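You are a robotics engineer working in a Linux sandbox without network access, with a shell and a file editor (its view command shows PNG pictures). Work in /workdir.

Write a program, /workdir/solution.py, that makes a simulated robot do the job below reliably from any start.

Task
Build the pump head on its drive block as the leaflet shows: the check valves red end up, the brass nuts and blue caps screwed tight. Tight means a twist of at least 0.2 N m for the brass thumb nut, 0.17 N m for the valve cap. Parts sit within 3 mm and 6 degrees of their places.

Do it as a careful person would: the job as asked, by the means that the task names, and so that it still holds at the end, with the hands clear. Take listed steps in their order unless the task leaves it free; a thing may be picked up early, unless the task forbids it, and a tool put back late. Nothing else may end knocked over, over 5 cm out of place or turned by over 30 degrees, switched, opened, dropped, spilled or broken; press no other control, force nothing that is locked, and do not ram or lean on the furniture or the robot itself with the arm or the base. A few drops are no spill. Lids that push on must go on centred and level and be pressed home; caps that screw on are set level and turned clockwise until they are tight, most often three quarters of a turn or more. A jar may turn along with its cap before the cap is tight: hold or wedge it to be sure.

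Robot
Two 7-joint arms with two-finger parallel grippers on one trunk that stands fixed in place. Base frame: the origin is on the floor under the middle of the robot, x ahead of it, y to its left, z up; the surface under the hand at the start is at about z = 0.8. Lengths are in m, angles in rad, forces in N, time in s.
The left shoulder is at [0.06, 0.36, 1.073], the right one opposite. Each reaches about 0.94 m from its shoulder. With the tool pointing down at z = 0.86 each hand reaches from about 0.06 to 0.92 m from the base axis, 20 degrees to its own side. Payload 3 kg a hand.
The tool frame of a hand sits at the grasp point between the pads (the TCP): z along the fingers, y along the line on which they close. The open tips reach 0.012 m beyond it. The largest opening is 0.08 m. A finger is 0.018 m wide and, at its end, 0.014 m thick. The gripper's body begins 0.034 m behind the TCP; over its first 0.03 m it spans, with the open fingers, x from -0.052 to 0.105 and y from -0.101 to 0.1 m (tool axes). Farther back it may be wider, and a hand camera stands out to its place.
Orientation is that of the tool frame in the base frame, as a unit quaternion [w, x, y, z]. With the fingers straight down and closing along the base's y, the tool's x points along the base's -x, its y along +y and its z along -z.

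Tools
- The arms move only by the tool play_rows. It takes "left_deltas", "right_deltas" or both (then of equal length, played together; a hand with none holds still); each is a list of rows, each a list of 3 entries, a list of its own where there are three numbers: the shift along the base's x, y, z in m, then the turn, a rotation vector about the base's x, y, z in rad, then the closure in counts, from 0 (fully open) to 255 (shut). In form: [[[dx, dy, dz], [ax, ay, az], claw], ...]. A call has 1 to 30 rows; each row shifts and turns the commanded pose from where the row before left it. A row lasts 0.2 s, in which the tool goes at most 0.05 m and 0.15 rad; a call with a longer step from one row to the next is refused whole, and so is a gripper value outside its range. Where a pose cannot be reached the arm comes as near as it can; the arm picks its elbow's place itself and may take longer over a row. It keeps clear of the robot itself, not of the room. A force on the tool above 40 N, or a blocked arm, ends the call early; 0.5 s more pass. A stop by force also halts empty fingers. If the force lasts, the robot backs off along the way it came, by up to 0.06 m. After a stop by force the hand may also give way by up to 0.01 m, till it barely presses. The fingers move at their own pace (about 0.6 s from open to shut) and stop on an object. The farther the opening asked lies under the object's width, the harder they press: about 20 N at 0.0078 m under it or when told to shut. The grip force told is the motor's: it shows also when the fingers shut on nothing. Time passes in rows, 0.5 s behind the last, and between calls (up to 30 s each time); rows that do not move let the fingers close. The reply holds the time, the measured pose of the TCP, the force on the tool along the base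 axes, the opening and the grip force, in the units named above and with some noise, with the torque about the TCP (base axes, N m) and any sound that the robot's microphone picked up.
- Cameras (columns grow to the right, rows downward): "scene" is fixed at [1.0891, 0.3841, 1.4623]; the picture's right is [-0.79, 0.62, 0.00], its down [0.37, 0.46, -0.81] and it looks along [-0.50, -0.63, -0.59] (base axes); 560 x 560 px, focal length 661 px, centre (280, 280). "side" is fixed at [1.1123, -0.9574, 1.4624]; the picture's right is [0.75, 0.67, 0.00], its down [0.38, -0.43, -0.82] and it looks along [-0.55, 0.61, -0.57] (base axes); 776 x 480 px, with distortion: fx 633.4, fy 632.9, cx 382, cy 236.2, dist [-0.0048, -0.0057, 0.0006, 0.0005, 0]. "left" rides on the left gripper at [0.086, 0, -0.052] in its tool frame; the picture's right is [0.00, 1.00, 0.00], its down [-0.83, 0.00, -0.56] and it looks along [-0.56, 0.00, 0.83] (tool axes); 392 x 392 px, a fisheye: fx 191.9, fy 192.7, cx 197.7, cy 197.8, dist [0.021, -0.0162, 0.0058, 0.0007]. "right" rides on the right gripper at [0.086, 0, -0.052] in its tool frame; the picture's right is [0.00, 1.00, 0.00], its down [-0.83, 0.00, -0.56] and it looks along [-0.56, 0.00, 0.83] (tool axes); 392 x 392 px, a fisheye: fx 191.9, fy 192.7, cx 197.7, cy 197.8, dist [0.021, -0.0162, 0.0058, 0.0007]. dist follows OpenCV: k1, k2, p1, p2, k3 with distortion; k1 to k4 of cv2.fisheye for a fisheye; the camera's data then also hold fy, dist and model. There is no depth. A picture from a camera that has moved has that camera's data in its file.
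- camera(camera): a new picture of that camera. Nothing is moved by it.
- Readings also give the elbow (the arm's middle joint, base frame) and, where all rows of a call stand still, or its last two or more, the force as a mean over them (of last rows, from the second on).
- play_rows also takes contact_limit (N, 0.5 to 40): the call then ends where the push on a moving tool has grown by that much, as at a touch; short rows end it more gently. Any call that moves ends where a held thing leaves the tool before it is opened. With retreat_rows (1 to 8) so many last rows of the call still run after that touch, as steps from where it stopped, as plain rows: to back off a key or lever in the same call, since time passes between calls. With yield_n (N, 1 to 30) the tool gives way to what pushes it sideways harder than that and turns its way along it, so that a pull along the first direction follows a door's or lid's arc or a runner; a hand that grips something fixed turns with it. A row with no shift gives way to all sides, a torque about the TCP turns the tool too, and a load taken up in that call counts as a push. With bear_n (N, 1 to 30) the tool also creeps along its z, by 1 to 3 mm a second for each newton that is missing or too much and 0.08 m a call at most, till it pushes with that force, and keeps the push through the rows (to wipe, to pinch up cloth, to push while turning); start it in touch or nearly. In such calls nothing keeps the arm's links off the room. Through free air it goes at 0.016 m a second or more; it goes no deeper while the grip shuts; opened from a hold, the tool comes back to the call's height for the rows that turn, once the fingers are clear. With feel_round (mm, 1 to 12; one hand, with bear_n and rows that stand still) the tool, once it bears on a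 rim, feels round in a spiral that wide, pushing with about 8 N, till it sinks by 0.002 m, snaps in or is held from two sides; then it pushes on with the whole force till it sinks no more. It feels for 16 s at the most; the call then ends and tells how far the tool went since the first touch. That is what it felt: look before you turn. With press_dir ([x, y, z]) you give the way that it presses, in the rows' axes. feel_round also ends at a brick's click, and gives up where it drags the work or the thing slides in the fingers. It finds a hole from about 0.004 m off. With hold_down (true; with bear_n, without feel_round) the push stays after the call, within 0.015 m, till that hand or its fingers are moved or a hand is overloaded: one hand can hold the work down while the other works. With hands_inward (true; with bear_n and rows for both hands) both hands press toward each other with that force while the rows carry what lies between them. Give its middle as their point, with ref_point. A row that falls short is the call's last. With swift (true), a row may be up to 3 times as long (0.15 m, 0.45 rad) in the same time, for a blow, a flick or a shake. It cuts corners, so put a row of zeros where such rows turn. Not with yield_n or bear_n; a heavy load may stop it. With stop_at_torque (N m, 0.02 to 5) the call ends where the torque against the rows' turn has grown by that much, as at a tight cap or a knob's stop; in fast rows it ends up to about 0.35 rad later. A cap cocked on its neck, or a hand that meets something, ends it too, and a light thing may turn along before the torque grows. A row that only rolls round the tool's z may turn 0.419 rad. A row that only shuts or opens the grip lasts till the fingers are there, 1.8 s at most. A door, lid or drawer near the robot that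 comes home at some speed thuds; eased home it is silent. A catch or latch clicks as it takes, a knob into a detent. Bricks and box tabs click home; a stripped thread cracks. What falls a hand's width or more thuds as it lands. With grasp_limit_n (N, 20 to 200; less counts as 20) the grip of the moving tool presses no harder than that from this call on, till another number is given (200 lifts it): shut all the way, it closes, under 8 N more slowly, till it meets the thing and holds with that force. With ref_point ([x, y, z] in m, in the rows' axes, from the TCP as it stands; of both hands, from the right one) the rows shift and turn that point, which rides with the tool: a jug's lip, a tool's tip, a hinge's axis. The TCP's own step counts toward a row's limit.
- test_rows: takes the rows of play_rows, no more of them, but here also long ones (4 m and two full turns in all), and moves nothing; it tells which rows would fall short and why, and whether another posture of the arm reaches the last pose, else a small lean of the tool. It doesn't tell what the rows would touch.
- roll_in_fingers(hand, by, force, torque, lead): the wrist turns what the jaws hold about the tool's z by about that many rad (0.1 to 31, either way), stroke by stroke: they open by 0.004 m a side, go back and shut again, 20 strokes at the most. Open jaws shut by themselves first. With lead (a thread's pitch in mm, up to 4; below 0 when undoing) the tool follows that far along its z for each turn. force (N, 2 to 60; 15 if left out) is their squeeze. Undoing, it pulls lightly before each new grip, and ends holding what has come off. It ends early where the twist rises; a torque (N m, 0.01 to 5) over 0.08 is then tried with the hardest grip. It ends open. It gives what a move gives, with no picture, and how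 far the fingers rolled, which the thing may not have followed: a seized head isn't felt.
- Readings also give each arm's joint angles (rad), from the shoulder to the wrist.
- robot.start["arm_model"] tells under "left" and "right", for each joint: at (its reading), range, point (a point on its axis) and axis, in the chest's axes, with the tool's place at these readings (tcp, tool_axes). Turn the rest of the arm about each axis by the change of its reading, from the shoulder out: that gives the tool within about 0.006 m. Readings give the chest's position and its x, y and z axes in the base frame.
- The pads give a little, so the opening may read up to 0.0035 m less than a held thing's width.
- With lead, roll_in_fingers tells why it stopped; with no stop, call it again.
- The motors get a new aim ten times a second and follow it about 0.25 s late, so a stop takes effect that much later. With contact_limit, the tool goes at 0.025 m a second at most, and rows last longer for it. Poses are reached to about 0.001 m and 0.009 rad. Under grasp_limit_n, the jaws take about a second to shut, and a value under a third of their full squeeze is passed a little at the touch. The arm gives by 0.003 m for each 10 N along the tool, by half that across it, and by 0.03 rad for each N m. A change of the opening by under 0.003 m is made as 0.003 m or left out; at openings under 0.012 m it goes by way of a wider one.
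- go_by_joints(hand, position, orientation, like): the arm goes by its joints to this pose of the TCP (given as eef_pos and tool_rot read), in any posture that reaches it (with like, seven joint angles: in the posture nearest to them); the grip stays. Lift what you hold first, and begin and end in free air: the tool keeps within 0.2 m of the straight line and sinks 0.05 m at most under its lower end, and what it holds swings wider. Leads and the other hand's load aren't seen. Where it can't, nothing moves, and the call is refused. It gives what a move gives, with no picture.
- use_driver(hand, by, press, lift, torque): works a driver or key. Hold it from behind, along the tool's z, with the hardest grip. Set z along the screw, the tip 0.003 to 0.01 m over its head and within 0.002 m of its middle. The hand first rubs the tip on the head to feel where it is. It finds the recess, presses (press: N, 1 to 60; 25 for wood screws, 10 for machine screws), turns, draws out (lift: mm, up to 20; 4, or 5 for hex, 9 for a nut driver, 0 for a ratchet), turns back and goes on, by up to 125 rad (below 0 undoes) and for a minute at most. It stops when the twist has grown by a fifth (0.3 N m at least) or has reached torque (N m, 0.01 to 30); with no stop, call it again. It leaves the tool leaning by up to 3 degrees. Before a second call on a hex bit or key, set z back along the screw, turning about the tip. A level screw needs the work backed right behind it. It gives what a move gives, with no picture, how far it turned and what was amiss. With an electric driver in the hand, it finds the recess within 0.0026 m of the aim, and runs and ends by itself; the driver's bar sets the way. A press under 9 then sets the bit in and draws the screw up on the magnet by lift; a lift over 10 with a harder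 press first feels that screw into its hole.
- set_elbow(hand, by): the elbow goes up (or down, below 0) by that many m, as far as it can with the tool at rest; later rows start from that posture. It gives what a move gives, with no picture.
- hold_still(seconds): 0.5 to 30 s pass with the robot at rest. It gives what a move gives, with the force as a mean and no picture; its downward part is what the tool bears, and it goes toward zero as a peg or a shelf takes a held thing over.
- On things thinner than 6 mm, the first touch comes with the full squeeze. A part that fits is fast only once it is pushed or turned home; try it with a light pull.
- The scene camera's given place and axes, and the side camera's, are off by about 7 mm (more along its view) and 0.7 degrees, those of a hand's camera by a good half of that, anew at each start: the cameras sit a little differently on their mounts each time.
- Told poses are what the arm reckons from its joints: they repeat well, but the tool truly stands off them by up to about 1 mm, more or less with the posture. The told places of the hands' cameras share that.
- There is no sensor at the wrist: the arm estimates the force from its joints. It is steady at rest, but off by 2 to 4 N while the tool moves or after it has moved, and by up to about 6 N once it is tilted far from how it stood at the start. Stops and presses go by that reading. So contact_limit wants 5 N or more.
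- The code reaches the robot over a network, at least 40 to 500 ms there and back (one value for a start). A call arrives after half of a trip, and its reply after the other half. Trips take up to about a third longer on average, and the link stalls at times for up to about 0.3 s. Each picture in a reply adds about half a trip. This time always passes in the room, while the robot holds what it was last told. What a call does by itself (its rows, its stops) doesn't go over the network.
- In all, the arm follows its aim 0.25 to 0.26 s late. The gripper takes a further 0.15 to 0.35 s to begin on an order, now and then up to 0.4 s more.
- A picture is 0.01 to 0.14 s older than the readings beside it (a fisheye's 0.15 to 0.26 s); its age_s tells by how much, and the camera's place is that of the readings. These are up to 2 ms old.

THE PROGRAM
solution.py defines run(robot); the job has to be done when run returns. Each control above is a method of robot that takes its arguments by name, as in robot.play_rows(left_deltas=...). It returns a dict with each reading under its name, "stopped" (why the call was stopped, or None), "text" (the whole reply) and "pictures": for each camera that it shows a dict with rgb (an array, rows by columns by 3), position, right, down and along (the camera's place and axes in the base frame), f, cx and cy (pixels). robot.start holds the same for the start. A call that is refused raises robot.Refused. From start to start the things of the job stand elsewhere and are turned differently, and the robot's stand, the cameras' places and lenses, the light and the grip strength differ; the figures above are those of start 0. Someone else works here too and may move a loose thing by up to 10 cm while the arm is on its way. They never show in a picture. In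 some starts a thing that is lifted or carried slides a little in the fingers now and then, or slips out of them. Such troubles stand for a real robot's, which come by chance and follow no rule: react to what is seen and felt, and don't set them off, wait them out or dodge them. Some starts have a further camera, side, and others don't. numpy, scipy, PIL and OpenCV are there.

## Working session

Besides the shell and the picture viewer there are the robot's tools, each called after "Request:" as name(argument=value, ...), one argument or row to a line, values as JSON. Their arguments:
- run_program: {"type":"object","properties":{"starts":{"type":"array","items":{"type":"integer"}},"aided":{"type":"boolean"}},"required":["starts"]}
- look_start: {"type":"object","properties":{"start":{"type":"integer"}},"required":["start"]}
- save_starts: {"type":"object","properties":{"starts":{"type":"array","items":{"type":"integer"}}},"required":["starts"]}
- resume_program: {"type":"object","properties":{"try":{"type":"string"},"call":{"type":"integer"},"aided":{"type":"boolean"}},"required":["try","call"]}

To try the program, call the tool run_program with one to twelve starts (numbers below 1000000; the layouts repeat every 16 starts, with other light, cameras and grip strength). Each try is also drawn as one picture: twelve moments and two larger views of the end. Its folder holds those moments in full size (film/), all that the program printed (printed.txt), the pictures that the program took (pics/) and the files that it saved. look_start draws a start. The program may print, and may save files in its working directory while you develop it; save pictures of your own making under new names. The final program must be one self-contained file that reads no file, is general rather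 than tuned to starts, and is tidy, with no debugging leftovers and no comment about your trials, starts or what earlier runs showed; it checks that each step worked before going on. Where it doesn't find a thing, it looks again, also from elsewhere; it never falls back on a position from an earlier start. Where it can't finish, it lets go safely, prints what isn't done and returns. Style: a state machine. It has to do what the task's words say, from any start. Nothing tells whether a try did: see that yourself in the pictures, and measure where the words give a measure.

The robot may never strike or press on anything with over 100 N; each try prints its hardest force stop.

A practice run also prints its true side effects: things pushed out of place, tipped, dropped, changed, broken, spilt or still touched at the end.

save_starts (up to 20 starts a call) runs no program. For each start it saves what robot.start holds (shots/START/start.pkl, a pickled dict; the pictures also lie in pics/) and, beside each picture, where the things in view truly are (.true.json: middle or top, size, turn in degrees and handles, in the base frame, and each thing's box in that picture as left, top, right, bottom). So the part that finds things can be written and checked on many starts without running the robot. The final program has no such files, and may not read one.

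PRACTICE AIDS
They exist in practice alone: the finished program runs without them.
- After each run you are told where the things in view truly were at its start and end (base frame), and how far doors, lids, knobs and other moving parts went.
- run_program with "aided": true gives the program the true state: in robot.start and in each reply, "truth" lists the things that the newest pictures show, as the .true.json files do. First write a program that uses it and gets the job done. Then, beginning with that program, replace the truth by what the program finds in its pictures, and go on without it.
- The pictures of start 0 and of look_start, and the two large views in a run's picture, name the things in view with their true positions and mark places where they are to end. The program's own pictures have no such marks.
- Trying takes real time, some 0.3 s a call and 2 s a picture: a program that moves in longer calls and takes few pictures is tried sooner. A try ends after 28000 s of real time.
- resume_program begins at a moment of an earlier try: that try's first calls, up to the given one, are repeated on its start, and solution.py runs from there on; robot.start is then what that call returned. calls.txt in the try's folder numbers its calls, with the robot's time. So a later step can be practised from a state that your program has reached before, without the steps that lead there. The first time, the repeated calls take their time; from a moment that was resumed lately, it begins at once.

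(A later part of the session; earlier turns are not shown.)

```bash
cd /workdir && ls -la . src dev runs && wc -l src/* dev/* 2>/dev/null
```

```text
.:
total 104
drwxr-xr-x 10 agent agent  4096 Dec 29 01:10 .
drwxr-xr-x 22 root  root   4096 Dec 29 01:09 ..
drwxr-xr-x  2 agent agent  4096 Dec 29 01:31 __pycache__
drwxr-xr-x  2 agent agent  4096 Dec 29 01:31 dev
drwxr-xr-x  2 agent agent  4096 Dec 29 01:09 pics
drwxr-xr-x 32 agent agent  4096 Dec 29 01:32 runs
drwxr-xr-x 18 agent agent  4096 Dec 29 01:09 shots
-rw-r--r--  1 agent agent 63681 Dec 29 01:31 solution.py
drwxr-xr-x  2 agent agent  4096 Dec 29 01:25 src
drwxr-xr-x  3 agent agent  4096 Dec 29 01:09 start0
drwxr-xr-x  2 agent agent  4096 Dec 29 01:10 v

dev:
total 176
drwxr-xr-x  2 agent agent  4096 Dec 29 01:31 .
drwxr-xr-x 10 agent agent  4096 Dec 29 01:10 ..
-rw-r--r--  1 agent agent  2393 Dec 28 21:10 aided.py
-rw-r--r--  1 agent agent  1534 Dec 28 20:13 base.py
-rw-r--r--  1 agent agent  1029 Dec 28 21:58 blind.py
-rwxr-xr-x  1 agent agent   177 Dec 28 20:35 build.sh
-rw-r--r--  1 agent agent   842 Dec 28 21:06 calls.py
-rw-r--r--  1 agent agent   196 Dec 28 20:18 corr0.pkl
-rw-r--r--  1 agent agent   997 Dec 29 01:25 d1.py
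-rw-r--r--  1 agent agent   784 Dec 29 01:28 d2.py
-rw-r--r--  1 agent agent  2219 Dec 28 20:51 data.py
-rw-r--r--  1 agent agent  3304 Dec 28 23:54 e_cap.py
-rw-r--r--  1 agent agent   754 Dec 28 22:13 e_hand.py
-rw-r--r--  1 agent agent  2252 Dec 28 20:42 e_high.py
-rw-r--r--  1 agent agent  7449 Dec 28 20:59 e_mech.py
-rw-r--r--  1 agent agent   681 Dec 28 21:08 e_noise.py
-rw-r--r--  1 agent agent  1484 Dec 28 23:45 e_nut.py
-rw-r--r--  1 agent agent  1673 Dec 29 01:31 e_sem.py
-rw-r--r--  1 agent agent   930 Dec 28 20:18 f1.py
-rw-r--r--  1 agent agent  2960 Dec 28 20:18 f2.py
-rw-r--r--  1 agent agent 62008 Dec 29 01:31 lib.py
-rw-r--r--  1 agent agent  4837 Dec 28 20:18 m0.py
-rw-r--r--  1 agent agent  2254 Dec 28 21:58 mock.py
-rw-r--r--  1 agent agent  1470 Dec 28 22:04 plans.py
-rw-r--r--  1 agent agent  1832 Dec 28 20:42 rec.py
-rw-r--r--  1 agent agent   739 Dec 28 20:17 show.py
-rw-r--r--  1 agent agent    90 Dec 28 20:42 tail.py

runs:
total 128
drwxr-xr-x 32 agent agent 4096 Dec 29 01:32 .
drwxr-xr-x 10 agent agent 4096 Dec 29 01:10 ..
drwxr-xr-x  2 agent agent 4096 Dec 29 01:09 002_start4
drwxr-xr-x  2 agent agent 4096 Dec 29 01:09 003_start0
drwxr-xr-x  2 agent agent 4096 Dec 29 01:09 004_start0
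drwxr-xr-x  2 agent agent 4096 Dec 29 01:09 005_start0
drwxr-xr-x  2 agent agent 4096 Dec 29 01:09 006_start0
drwxr-xr-x  2 agent agent 4096 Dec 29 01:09 006_start1
drwxr-xr-x  2 agent agent 4096 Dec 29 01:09 006_start6
drwxr-xr-x  2 agent agent 4096 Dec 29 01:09 006_start7
drwxr-xr-x  2 agent agent 4096 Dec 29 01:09 007_start0
drwxr-xr-x  2 agent agent 4096 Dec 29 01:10 007_start6
drwxr-xr-x  2 agent agent 4096 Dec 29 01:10 008_start0
drwxr-xr-x  2 agent agent 4096 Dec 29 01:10 008_start1
drwxr-xr-x  2 agent agent 4096 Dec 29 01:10 008_start2
drwxr-xr-x  2 agent agent 4096 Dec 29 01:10 008_start3
drwxr-xr-x  2 agent agent 4096 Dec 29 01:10 008_start5
drwxr-xr-x  2 agent agent 4096 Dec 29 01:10 008_start7
drwxr-xr-x  2 agent agent 4096 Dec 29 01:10 008_start9
drwxr-xr-x  2 agent agent 4096 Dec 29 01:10 009_start0
drwxr-xr-x  2 agent agent 4096 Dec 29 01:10 010_start0
drwxr-xr-x  2 agent agent 4096 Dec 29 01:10 011_start4
drwxr-xr-x  2 agent agent 4096 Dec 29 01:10 012_start4
drwxr-xr-x  2 agent agent 4096 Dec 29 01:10 013_start0
drwxr-xr-x  2 agent agent 4096 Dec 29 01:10 014_start0
drwxr-xr-x  2 agent agent 4096 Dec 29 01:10 015_start0
drwxr-xr-x  2 agent agent 4096 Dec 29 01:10 016_start0
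drwxr-xr-x  2 agent agent 4096 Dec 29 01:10 017_start0
drwxr-xr-x  2 agent agent 4096 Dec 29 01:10 018_start0
drwxr-xr-x  2 agent agent 4096 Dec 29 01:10 019_start0
drwxr-xr-x  2 agent agent 4096 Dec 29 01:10 020_start0
drwxr-xr-x  4 agent agent 4096 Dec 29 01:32 021_start0

src:
total 84
drwxr-xr-x  2 agent agent  4096 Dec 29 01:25 .
drwxr-xr-x 10 agent agent  4096 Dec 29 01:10 ..
-rw-r--r--  1 agent agent  2026 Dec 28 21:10 00_head.py
-rw-r--r--  1 agent agent  8945 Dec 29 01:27 10_shapes.py
-rw-r--r--  1 agent agent 11721 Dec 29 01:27 20_view.py
-rw-r--r--  1 agent agent  8595 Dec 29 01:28 30_find.py
-rw-r--r--  1 agent agent 13197 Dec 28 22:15 40_arm.py
-rw-r--r--  1 agent agent  5595 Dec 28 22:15 50_plan.py
-rw-r--r--  1 agent agent 11929 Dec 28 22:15 60_job.py
    79 src/00_head.py
   211 src/10_shapes.py
   244 src/20_view.py
   154 src/30_find.py
   286 src/40_arm.py
   103 src/50_plan.py
   275 src/60_job.py
    33 dev/aided.py
    29 dev/base.py
    15 dev/blind.py
     3 dev/build.sh
    10 dev/calls.py
     0 dev/corr0.pkl
    17 dev/d1.py
    10 dev/d2.py
    37 dev/data.py
    48 dev/e_cap.py
    12 dev/e_hand.py
    39 dev/e_high.py
   107 dev/e_mech.py
    11 dev/e_noise.py
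    22 dev/e_nut.py
    23 dev/e_sem.py
    13 dev/f1.py
    38 dev/f2.py
  1352 dev/lib.py
    77 dev/m0.py
    37 dev/mock.py
    21 dev/plans.py
    32 dev/rec.py
    13 dev/show.py
     8 dev/tail.py
  3359 total
```

```bash
cd /workdir && cat src/00_head.py src/10_shapes.py
```

```text
"""Builds the pump head on its drive block, in the order of the leaflet.

The hand cameras find the parts by their colours and outlines, and are calibrated on the
drive block.  A state machine then takes each part through the same stages: locate it, bring
it within easy reach if need be, pick it, fit it, and check the result.
Lengths are in metres, angles in radians, poses are 4 x 4 matrices in the base frame.
"""
import copy
import itertools
import math
from collections import namedtuple

import cv2
import numpy as np
from scipy.spatial import KDTree
from scipy.spatial.transform import Rotation

BENCH = 0.8
UP = np.array([0.0, 0.0, 1.0])


class Trouble(Exception):
    """A step did not go as planned."""


# ---------------------------------------------------------------------------- geometry

def frame(shift=(0, 0, 0), turn=(0, 0, 0)):
    pose = np.eye(4)
    pose[:3, :3] = Rotation.from_rotvec(turn).as_matrix()
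    pose[:3, 3] = shift
    return pose


def upright(x, y, z, yaw=0.0):
    return frame((x, y, z), (0, 0, yaw))


def inverse(pose):
    return np.linalg.inv(pose)


def apply(pose, points):
    return np.asarray(points) @ pose[:3, :3].T + pose[:3, 3]


def nudged(pose, shift=(0, 0, 0), turn=(0, 0, 0), about=None):
    """The pose turned about a point (its own origin if none) and shifted, in base axes."""
    about = pose[:3, 3] if about is None else about
    return frame(about + np.asarray(shift), turn) @ frame(-about) @ pose


def turn_between(a, b):
    return Rotation.from_matrix(b[:3, :3] @ a[:3, :3].T).as_rotvec()


def yaw_of(pose):
    return math.atan2(pose[1, 0], pose[0, 0])


def tilt_of(pose):
    return math.acos(min(1.0, max(-1.0, pose[2, 2])))


def wrap(angle):
    return (angle + math.pi) % math.tau - math.pi


def norm(vectors):
    return np.linalg.norm(vectors, axis=-1)


def unit(vectors):
    return vectors / (norm(vectors)[..., None] + 1e-12)


def heading(angle):
    return np.stack([np.cos(angle), np.sin(angle), np.zeros_like(angle, dtype=float)], -1)


# ---------------------------------------------------------------------------- shapes

def ring(radius, z, pitch):
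    """Points on a circle, with their tangents and outward normals."""
    count = max(12, round(math.tau * radius / pitch))
    out = heading(np.arange(count) * math.tau / count)
    return radius * out + z * UP, np.cross(UP, out), out


def segment(a, b, out, pitch):
    """Points on a line, with their tangents and outward normals."""
    count = max(2, round(norm(b - a) / pitch))
    along = (np.arange(count)[:, None] + 0.5) / count
    return a + along * (b - a), np.tile(unit(b - a), (count, 1)), np.tile(out, (count, 1))


def slab(start, step, low, high):
    """Where start + t * step enters and leaves the interval from low to high."""
    step = np.where(np.abs(step) < 1e-9, 1e-9, step)
    a, b = (low - start) / step, (high - start) / step
    return np.minimum(a, b), np.maximum(a, b)


class Box:
    """A box on the z axis of its place.  `edges` names the outlines that show well."""
    dark = False

    def __init__(self, length, width, z0, z1, edges="", place=None, pitch=0.004):
        self.low = np.array([-length / 2, -width / 2, z0])
        self.high = np.array([length / 2, width / 2, z1])
        self.edges, self.pitch = edges.split(), pitch
        self.place = np.eye(4) if place is None else place

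    def outline(self, eye):
        for name, z in (("top", self.high[2]), ("foot", self.low[2])):
            if name not in self.edges:
                continue
            for out in heading(np.arange(4) * math.pi / 2):
                along = np.cross(UP, out)
                middle = out * self.high + z * UP
                half = along * (abs(along @ self.high) - 0.005)
                yield segment(middle - half, middle + half, out, self.pitch)

    def hides(self, points, eye, grown):
        enter, leave = slab(points, eye - points, self.low - grown, self.high + grown)
        return np.maximum(enter.max(1), 0) < np.minimum(leave.min(1), 1)

    def cloud(self):
        counts = np.ceil((self.high - self.low) / (2 * self.pitch)).astype(int) + 1
        grid = np.array(list(itertools.product(*map(np.linspace, self.low, self.high, counts))))
        return grid[(np.isclose(grid, self.low) | np.isclose(grid, self.high)).any(1)]


class Rod:
    """A cylinder along the z axis of its place."""
    dark = False

    def __init__(self, x, radius, z0, z1, edges="", turn=(0, 0, 0), z=0.0):
        self.radius, self.z0, self.z1, self.edges = radius, z0, z1, edges.split()
        self.place = frame((x, 0, z), turn)

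    def outline(self, eye):
        if "top" in self.edges:
            yield ring(self.radius, self.z1, 0.002)
        if "foot" in self.edges:
            yield ring(self.radius, self.z0, 0.002)
        away = math.hypot(eye[0], eye[1])
        if "side" in self.edges and away > 2 * self.radius:
            for sign in (-1, 1):
                out = heading(math.atan2(eye[1], eye[0]) + sign * math.acos(self.radius / away))
                foot = out * self.radius
                yield segment(foot + self.z0 * UP, foot + self.z1 * UP, out, 0.003)

    def hides(self, points, eye, grown):
        step = eye - points
        enter, leave = slab(points[:, 2], step[:, 2], self.z0 - grown, self.z1 + grown)
        a = (step[:, :2] ** 2).sum(1) + 1e-12
        b = (step[:, :2] * points[:, :2]).sum(1) / a
        root = b * b - ((points[:, :2] ** 2).sum(1) - (self.radius + grown) ** 2) / a
        half = np.sqrt(np.maximum(root, 0))
        enter = np.maximum(np.maximum(enter, -b - half), 0)
        return (root > 0) & (enter < np.minimum(np.minimum(leave, half - b), 1))

    def cloud(self):
        levels = np.linspace(self.z0, self.z1, math.ceil((self.z1 - self.z0) / 0.008) + 1)
        return np.vstack([ring(self.radius, z, 0.005)[0] for z in levels])


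class Hole:
    """The dark mouth of a bore in a face that looks up (or down)."""
    dark = True

    def __init__(self, x, radius, z, facing=1):
        self.radius, self.facing, self.place = radius, facing, frame((x, 0, z))

    def outline(self, eye):
        if self.facing * unit(eye)[2] > 0.35:
            yield ring(self.radius, 0.0, 0.0015)


class Shape:
    """A kind of thing: its solids and holes, and the colour of its `painted` solids."""

    def __init__(self, name, solids, holes=(), colour=None, painted=None, is_round=False):
        self.name, self.solids, self.holes = name, list(solids), list(holes)
        self.colour, self.is_round = colour, is_round
        self.painted = self.solids if painted is None else self.solids[:painted]
        self.cloud = np.vstack([apply(s.place, s.cloud()) for s in self.solids])
        self.low, self.high = self.cloud.min(0), self.cloud.max(0)
        self.middle = (self.low + self.high) / 2
        self.radius = norm(self.cloud - self.middle).max()
        self.height = self.high[2]

    def hides(self, points, eye, grown, solids=None):
        hidden = np.zeros(len(points), bool)
        for solid in self.solids if solids is None else solids:
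            into = inverse(solid.place)
            hidden |= solid.hides(apply(into, points), apply(into, eye), grown)
        return hidden

    def outline(self, eye):
        """Edge points seen from `eye`, their tangents and normals, and which rim a hole."""
        found = []
        for piece in self.solids + self.holes:
            turn = piece.place[:3, :3].T
            for points, along, out in piece.outline(apply(inverse(piece.place), eye)):
                found.append((apply(piece.place, points), along @ turn, out @ turn,
                              np.full(len(points), piece.dark)))
        columns = [np.concatenate(column) for column in zip(*found)]
        shown = ~self.hides(columns[0], eye, -0.0003)
        return [column[shown] for column in columns]


BORE_X, STUD_X = 0.025, 0.068
BOTH = (-1, 1)
BLOCK = Shape(
    "drive block",
    [Box(0.2, 0.11, 0, 0.012, "top"), Box(0.16, 0.046, 0.012, 0.05, "top")]
    + [Rod(s * STUD_X, 0.0029, 0.05, 0.105, "side") for s in BOTH],
    [Hole(s * BORE_X, 0.0077, 0.05) for s in BOTH], "green", 1)
PISTON = Shape(
    "piston",
    [Rod(0, 0.0069, 0, 0.038, "top side"), Rod(0, 0.0025, 0.038, 0.066, "top side")],
    is_round=True)
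PLATE = Shape(
    "wash plate", [Box(0.156, 0.032, 0, 0.018, "top")],
    [Hole(s * x, r, 0.018) for s in BOTH for x, r in ((STUD_X, 0.0034), (BORE_X, 0.003))], "tan")
SEAL = Shape(
    "piston seal", [Rod(0, 0.0069, 0, 0.0088, "top foot side")], [Hole(0, 0.0028, 0.0088)],
    "orange", is_round=True)
HEAD = Shape(
    "pump head",
    [Box(0.156, 0.032, 0, 0.028, "top")]
    + [Rod(s * BORE_X, 0.0079, 0.028, 0.042, "top side") for s in BOTH],
    [Hole(s * x, r, z) for s in BOTH
     for x, r, z in ((STUD_X, 0.0034, 0.028), (BORE_X, 0.0053, 0.0417))])
NUT = Shape(
    "brass thumb nut", [Rod(0, 0.0128, 0.005, 0.017, "top side"), Rod(0, 0.008, 0, 0.005)],
    [Hole(0, 0.0033, 0.017)], "brass", is_round=True)
VALVE = Shape(
    "check valve",
    [Rod(0, 0.0049, 0.016, 0.024, "top foot side"), Rod(0, 0.0049, 0, 0.016, "side")],
    colour="red", painted=1, is_round=True)
CAP = Shape(
    "valve cap", [Rod(0, 0.0113, 0, 0.026, "top foot side")], [Hole(0, 0.0031, 0.0255)],
    "blue", is_round=True)
LINK = Shape(
    "link capillary",
    [Rod(s * BORE_X, 0.0065, 0.008, 0.024, "top foot side") for s in BOTH]
    + [Rod(s * BORE_X, 0.0027, 0, 0.008) for s in BOTH]
    + [Rod(s * BORE_X, 0.0015, 0.024, 0.04) for s in BOTH]
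    + [Rod(0, 0.0015, -0.019, 0.019, "side", (0, math.pi / 2, 0), 0.0452)],
    colour="tan", painted=2)
POCKET_DEPTH = 0.006
PISTON_POCKETS, VALVE_POCKETS = (-0.075, -0.03), (-0.02, 0.02)
PISTON_HOLDER = Shape(
    "piston holder", [Box(0.189, 0.04, 0, 0.02, "top")],
    [Hole(x, 0.0033, 0.02) for x in (0.025, 0.075)], "white")
VALVE_HOLDER = Shape(
    "valve holder", [Box(0.075, 0.036, 0, 0.015, "top")],
    [Hole(x, 0.0056, 0.015) for x in VALVE_POCKETS], "white")
LEAFLET = Shape(
    "leaflet",
    [Box(0.42, 0.298, -0.002, 0, "top", frame((0, -0.0215, 0.1345), (math.pi / 3, 0, 0)), 0.008),
     Box(0.42, 0.19, 0, 0.003, "top", pitch=0.01),
     Box(0.26, 0.08, 0, 0.15, "", frame((0, 0.04, 0)), 0.01)],
    colour="white", painted=1)


class Thing:
    """One thing on the bench, in a hand or on the block."""

    def __init__(self, shape, pose):
        self.shape, self.pose = shape, pose
        self.fitted = False

    @property
    def middle(self):
        return apply(self.pose, self.shape.middle)

    def cloud(self):
        return apply(self.pose, self.shape.cloud)

    def hides(self, points, eye, grown=0.0005):
        sight = unit(points - eye)
        if norm(np.cross(sight, self.middle - eye)).min(initial=1.0) > self.shape.radius:
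            return np.zeros(len(points), bool)
        into = inverse(self.pose)
        return self.shape.hides(apply(into, points), apply(into, eye), grown)
```

```bash
cd /workdir && cat src/20_view.py
```

```text
# ---------------------------------------------------------------------------- pictures

CAMERA_AT = np.array([0.0865, 0.0, -0.052])
CAMERA_SLANT = 0.597


def finger_boxes(opening):
    """The fingers in the tool frame, as (low corner, high corner)."""
    boxes = []
    for sign in BOTH:
        for wide, inner, outer, z0, z1 in ((0.0092, 0, 0.014, -0.012, 0.012),
                                           (0.0115, 0.003, 0.021, -0.018, -0.008),
                                           (0.0115, 0.003, 0.028, -0.034, -0.018)):
            y0, y1 = sorted(sign * (opening / 2 + y) for y in (inner, outer))
            boxes.append((np.array([-wide, y0, z0]), np.array([wide, y1, z1])))
    return boxes


PALM = (np.array([-0.032, -0.102, -0.1]), np.array([0.032, 0.102, -0.034]))
PALM_SPOTS = np.array([(0.028, y, z) for y in np.linspace(-0.012, 0.012, 9) for z in (-0.052, -0.058)])
# The hue of each paint and its latitude, in degrees, and the chroma from which it counts.
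PAINTS = {"red": (2, 8, 22), "orange": (18, 7, 30), "brass": (43, 7, 35), "tan": (37, 9, 14),
          "green": (107, 25, 6), "blue": (-136, 20, 22)}


def sample(image, pixels, order=cv2.INTER_LINEAR):
    """The image's values at any array of pixel places."""
    flat = pixels.reshape(-1, 2).astype(np.float32)
    padded = np.zeros((max(1, math.ceil(len(flat) / 512)) * 512, 2), np.float32)
    padded[:len(flat)] = flat
    values = cv2.remap(image, padded.reshape(-1, 512, 2), None, order,
                       borderMode=cv2.BORDER_REPLICATE)
    values = values.reshape(len(padded), -1)[:len(flat)]
    return values.reshape(pixels.shape[:-1] + image.shape[2:])


class Mount:
    """How a hand camera truly sits, against its told place: shift and turn in its own axes."""

    def __init__(self):
        self.error = np.zeros(6)
        self.pose = np.eye(4)
        self.told, self.count = np.eye(4), 0

    def note(self, told):
        """Averages the camera's told place in the tool frame, for the readings are noisy."""
        self.count += 1
        self.told = nudged(self.told, (told - self.told)[:3, 3] / self.count,
                           turn_between(self.told, told) / self.count)

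    def correct(self, step):
        self.error = self.error + step
        self.pose = frame(self.error[:3], self.error[3:])


class View:
    """A picture of a hand camera, with the hand's state when it was taken."""

    def __init__(self, picture, mount, tool, opening):
        left, _, right = np.linalg.svd(np.array([picture[k] for k in ("right", "down", "along")]).T)
        self.told = frame(picture["position"])
        self.told[:3, :3] = left @ right
        mount.note(inverse(tool) @ self.told)
        self.mount, self.tool, self.opening = mount, self.told @ inverse(mount.told), opening
        self.focal = np.array([picture["f"], picture["fy"]])
        self.centre = np.array([picture["cx"], picture["cy"]])
        self.lens = np.append(np.asarray(picture["dist"])[3::-1], 1.0)
        self.rgb = np.asarray(picture["rgb"])[..., :3].astype(np.float32)
        white = np.median(sample(self.rgb, self.project(apply(self.tool, PALM_SPOTS))), 0) + 1
        self.brightness = white.mean()
        self.rgb *= (self.brightness / white).astype(np.float32)
        smooth = cv2.GaussianBlur(self.rgb, (0, 0), 0.6)
        self.slopes = [cv2.Scharr(smooth, -1, *way, scale=1 / 32) for way in ((1, 0), (0, 1))]
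        self.maps = {}

    @property
    def pose(self):
        return self.told @ self.mount.pose

    @property
    def eye(self):
        return self.pose[:3, 3]

    def in_hand(self):
        """The same view with the tool frame for its world."""
        view = copy.copy(self)
        view.told, view.tool = inverse(self.tool) @ self.told, np.eye(4)
        return view

    def project(self, points):
        local = apply(inverse(self.pose), points)
        aside = np.hypot(local[..., 0], local[..., 1]) + 1e-12
        angle = np.arctan2(aside, local[..., 2])
        scale = angle * np.polyval(self.lens, angle * angle) / aside
        return local[..., :2] * scale[..., None] * self.focal + self.centre

    def shows(self, points, margin=3.0):
        """Which points lie in the picture and are not behind the hand."""
        pixels = self.project(points)
        last = np.array(self.rgb.shape[1::-1]) - 1 - margin
        shown = ((pixels > margin) & (pixels < last)).all(1)
        shown &= norm((pixels - self.centre) / self.focal) < 1.04 - margin / self.focal[0]
        into = inverse(self.tool)
        local, eye = apply(into, points[shown]), apply(into, self.eye)
        free = np.ones(len(local), bool)
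        for low, high in finger_boxes(self.opening + 0.002) + [PALM]:
            enter, leave = slab(local, eye - local, low - 0.001, high + 0.001)
            free &= np.maximum(enter.max(1), 0) >= np.minimum(leave.min(1), 1)
        shown[shown] = free
        return shown

    def map(self, kind):
        """The picture's likeness to a paint or, for "edges", the products of its slopes."""
        if kind not in self.maps:
            red, green, blue = cv2.split(self.rgb)
            if kind == "edges":
                gx, gy = self.slopes
                values = cv2.merge([(a * b).sum(-1) for a, b in ((gx, gx), (gx, gy), (gy, gy))])
            elif kind == "white":
                light = cv2.morphologyEx(green, cv2.MORPH_CLOSE, np.ones((5, 5)))
                values = np.clip((light / self.brightness - 0.45) / 0.25, 0, 1)
            else:
                hue, latitude, least = PAINTS[kind]
                chroma = red - (green + blue) / 2 + 0.866j * (green - blue)
                off = np.angle(chroma * np.exp(-1j * math.radians(hue)), deg=True) / latitude
                power = np.abs(chroma) ** 2
                values = np.exp(-0.5 * off ** 2) * power / (power + least ** 2)
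            self.maps[kind] = cv2.GaussianBlur(values.astype(np.float32), (0, 0), 0.7)
        return self.maps[kind]

    def edge_choices(self, pixels, normals, dark, reach):
        """Edges across each normal, within `reach` pixels: their offsets and their merits."""
        steps = np.arange(-math.ceil(2 * reach) - 1, math.ceil(2 * reach) + 2) / 2
        places = pixels[:, None] + steps[:, None] * normals[:, None]
        gx, gy = (sample(slope, places, cv2.INTER_CUBIC) for slope in self.slopes)
        nx, ny = normals[:, 0, None, None], normals[:, 1, None, None]
        across = gx * nx + gy * ny
        strength = norm(across)
        before, here, after = strength[:, :-2], strength[:, 1:-1], strength[:, 2:]
        peak = (here > before) & (here >= after)
        peak &= ~dark[:, None] | (across.sum(-1)[:, 1:-1] > 0)
        offsets = steps[1:-1] + peak * 0.25 * (after - before) / np.maximum(
            2 * here - before - after, 1e-6)
        clean = np.maximum(here - 1.2 * norm(gx * ny - gy * nx)[:, 1:-1] - 2.0, 0)
        return offsets, peak * clean / (clean + 8.0)


# ---------------------------------------------------------------------------- fitting outlines

ON_BENCH = np.array([0.01, 0.01, 0.0004, 0.002, 0.002, 0.2])
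MOUNT_SPREAD = np.array([0.004] * 3 + [0.007] * 3)
ARM_SPREAD = np.array([0.0002] * 3 + [0.0007] * 3)
PIXEL_NOISE = 0.6


def in_sight(points, view, blockers, owner):
    """Which points of a thing show in a view, with no other thing before them."""
    shown = view.shows(points)
    for other in blockers:
        if other is not owner:
            shown &= ~other.hides(points, view.eye)
    return shown


class Match:
    """A thing's outline in one view, with the picture's edges near it."""

    def __init__(self, thing, view, blockers, reach):
        eye = view.eye
        points, along, out, dark = thing.shape.outline(apply(inverse(thing.pose), eye))
        points = apply(thing.pose, points)
        shown = in_sight(points, view, blockers, thing)
        points, self.dark, turn = points[shown], dark[shown], thing.pose[:3, :3].T
        self.pixels = view.project(points)
        slope = (view.project(points[:, None] + 1e-5 * np.eye(3)) - self.pixels[:, None]) / 1e-5
        tangent = np.einsum("ni,nij->nj", along[shown] @ turn, slope)
        normals = unit(tangent[:, ::-1] * [1, -1])
        gain = np.einsum("nij,nj->ni", slope, normals)
        sign = np.where((gain * (out[shown] @ turn)).sum(1) < 0, -1.0, 1.0)[:, None]
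        normals, gain = normals * sign, gain * sign
        self.offsets, self.merits = view.edge_choices(self.pixels, normals, self.dark, reach)
        self.by_thing = np.hstack([gain, np.cross(points - thing.middle, gain)])
        axes = view.pose[:3, :3]
        self.by_camera = -np.hstack([gain @ axes, np.cross(points - eye, gain) @ axes])

    def pull(self, moved, blur):
        """Where the edges draw each point, once it has moved so far, and how firmly."""
        near = self.merits * np.exp(-0.5 * ((self.offsets - moved[:, None]) / blur) ** 2)
        total = near.sum(1) + 1e-9
        return (near * self.offsets).sum(1) / total, total / (total + 0.15)


def fit(things, views, spread=ON_BENCH, reach=5.0, blockers=(), calibrate=False, axes=None):
    """Moves the things till their outlines lie on the edges in the views.

    `spread` tells how far each may plausibly shift and turn, along `axes` (the base's if none).
    With `calibrate` the cameras' mounts are corrected along with them.
    """
    axes = np.kron(np.eye(2), np.eye(3) if axes is None else axes)
    mounts = list(dict.fromkeys(view.mount for view in views)) if calibrate else []
    owners = list(things) + mounts + (list(views) if len(views) > 1 else [])
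    slot = {owner: np.arange(6) + 6 * i for i, owner in enumerate(owners)}
    stiffness = np.diag(np.tile(ARM_SPREAD ** -2.0, len(owners)))
    so_far = np.zeros(6 * len(owners))
    for thing in things:
        stiffness[np.ix_(slot[thing], slot[thing])] = axes @ np.diag(spread ** -2.0) @ axes.T
    for mount in mounts:
        stiffness[slot[mount], slot[mount]] = MOUNT_SPREAD ** -2.0
        so_far[slot[mount]] = mount.error
    for span in (reach, max(2.5, reach / 2), 2.0):
        terms = []
        for thing, view in itertools.product(things, views):
            match = Match(thing, view, blockers, span)
            cameras = [owner for owner in (view.mount, view) if owner in slot]
            terms.append((match, np.concatenate([slot[o] for o in [thing] + cameras]),
                          np.hstack([match.by_thing] + [match.by_camera] * len(cameras))))
        step = np.zeros(len(so_far))
        for blur in np.geomspace(0.6 * span, 0.7, 7):
            normal, force = stiffness.copy(), -stiffness @ so_far
            for match, columns, rows in terms:
                target, weight = match.pull(rows @ step[columns], blur)
                weighted = rows.T * weight / PIXEL_NOISE ** 2
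                normal[np.ix_(columns, columns)] += weighted @ rows
                force[columns] += weighted @ target
            step = np.linalg.solve(normal, force)
        for thing in things:
            move = step[slot[thing]]
            thing.pose = nudged(thing.pose, move[:3], move[3:], thing.middle)
        for mount in mounts:
            mount.correct(step[slot[mount]])
        for owner in list(things) + mounts:
            so_far[slot[owner]] += step[slot[owner]]


def support(thing, views, blockers=()):
    """The share of the thing's outline that lies on edges in the views (0 if it hardly shows)."""
    found = []
    for view in views:
        match = Match(thing, view, blockers, 2.0)
        found.append(match.pull(np.zeros(len(match.pixels)), 0.7)[1])
    found = np.concatenate(found) if found else []
    return float(np.mean(found)) if len(found) >= 8 else 0.0
```

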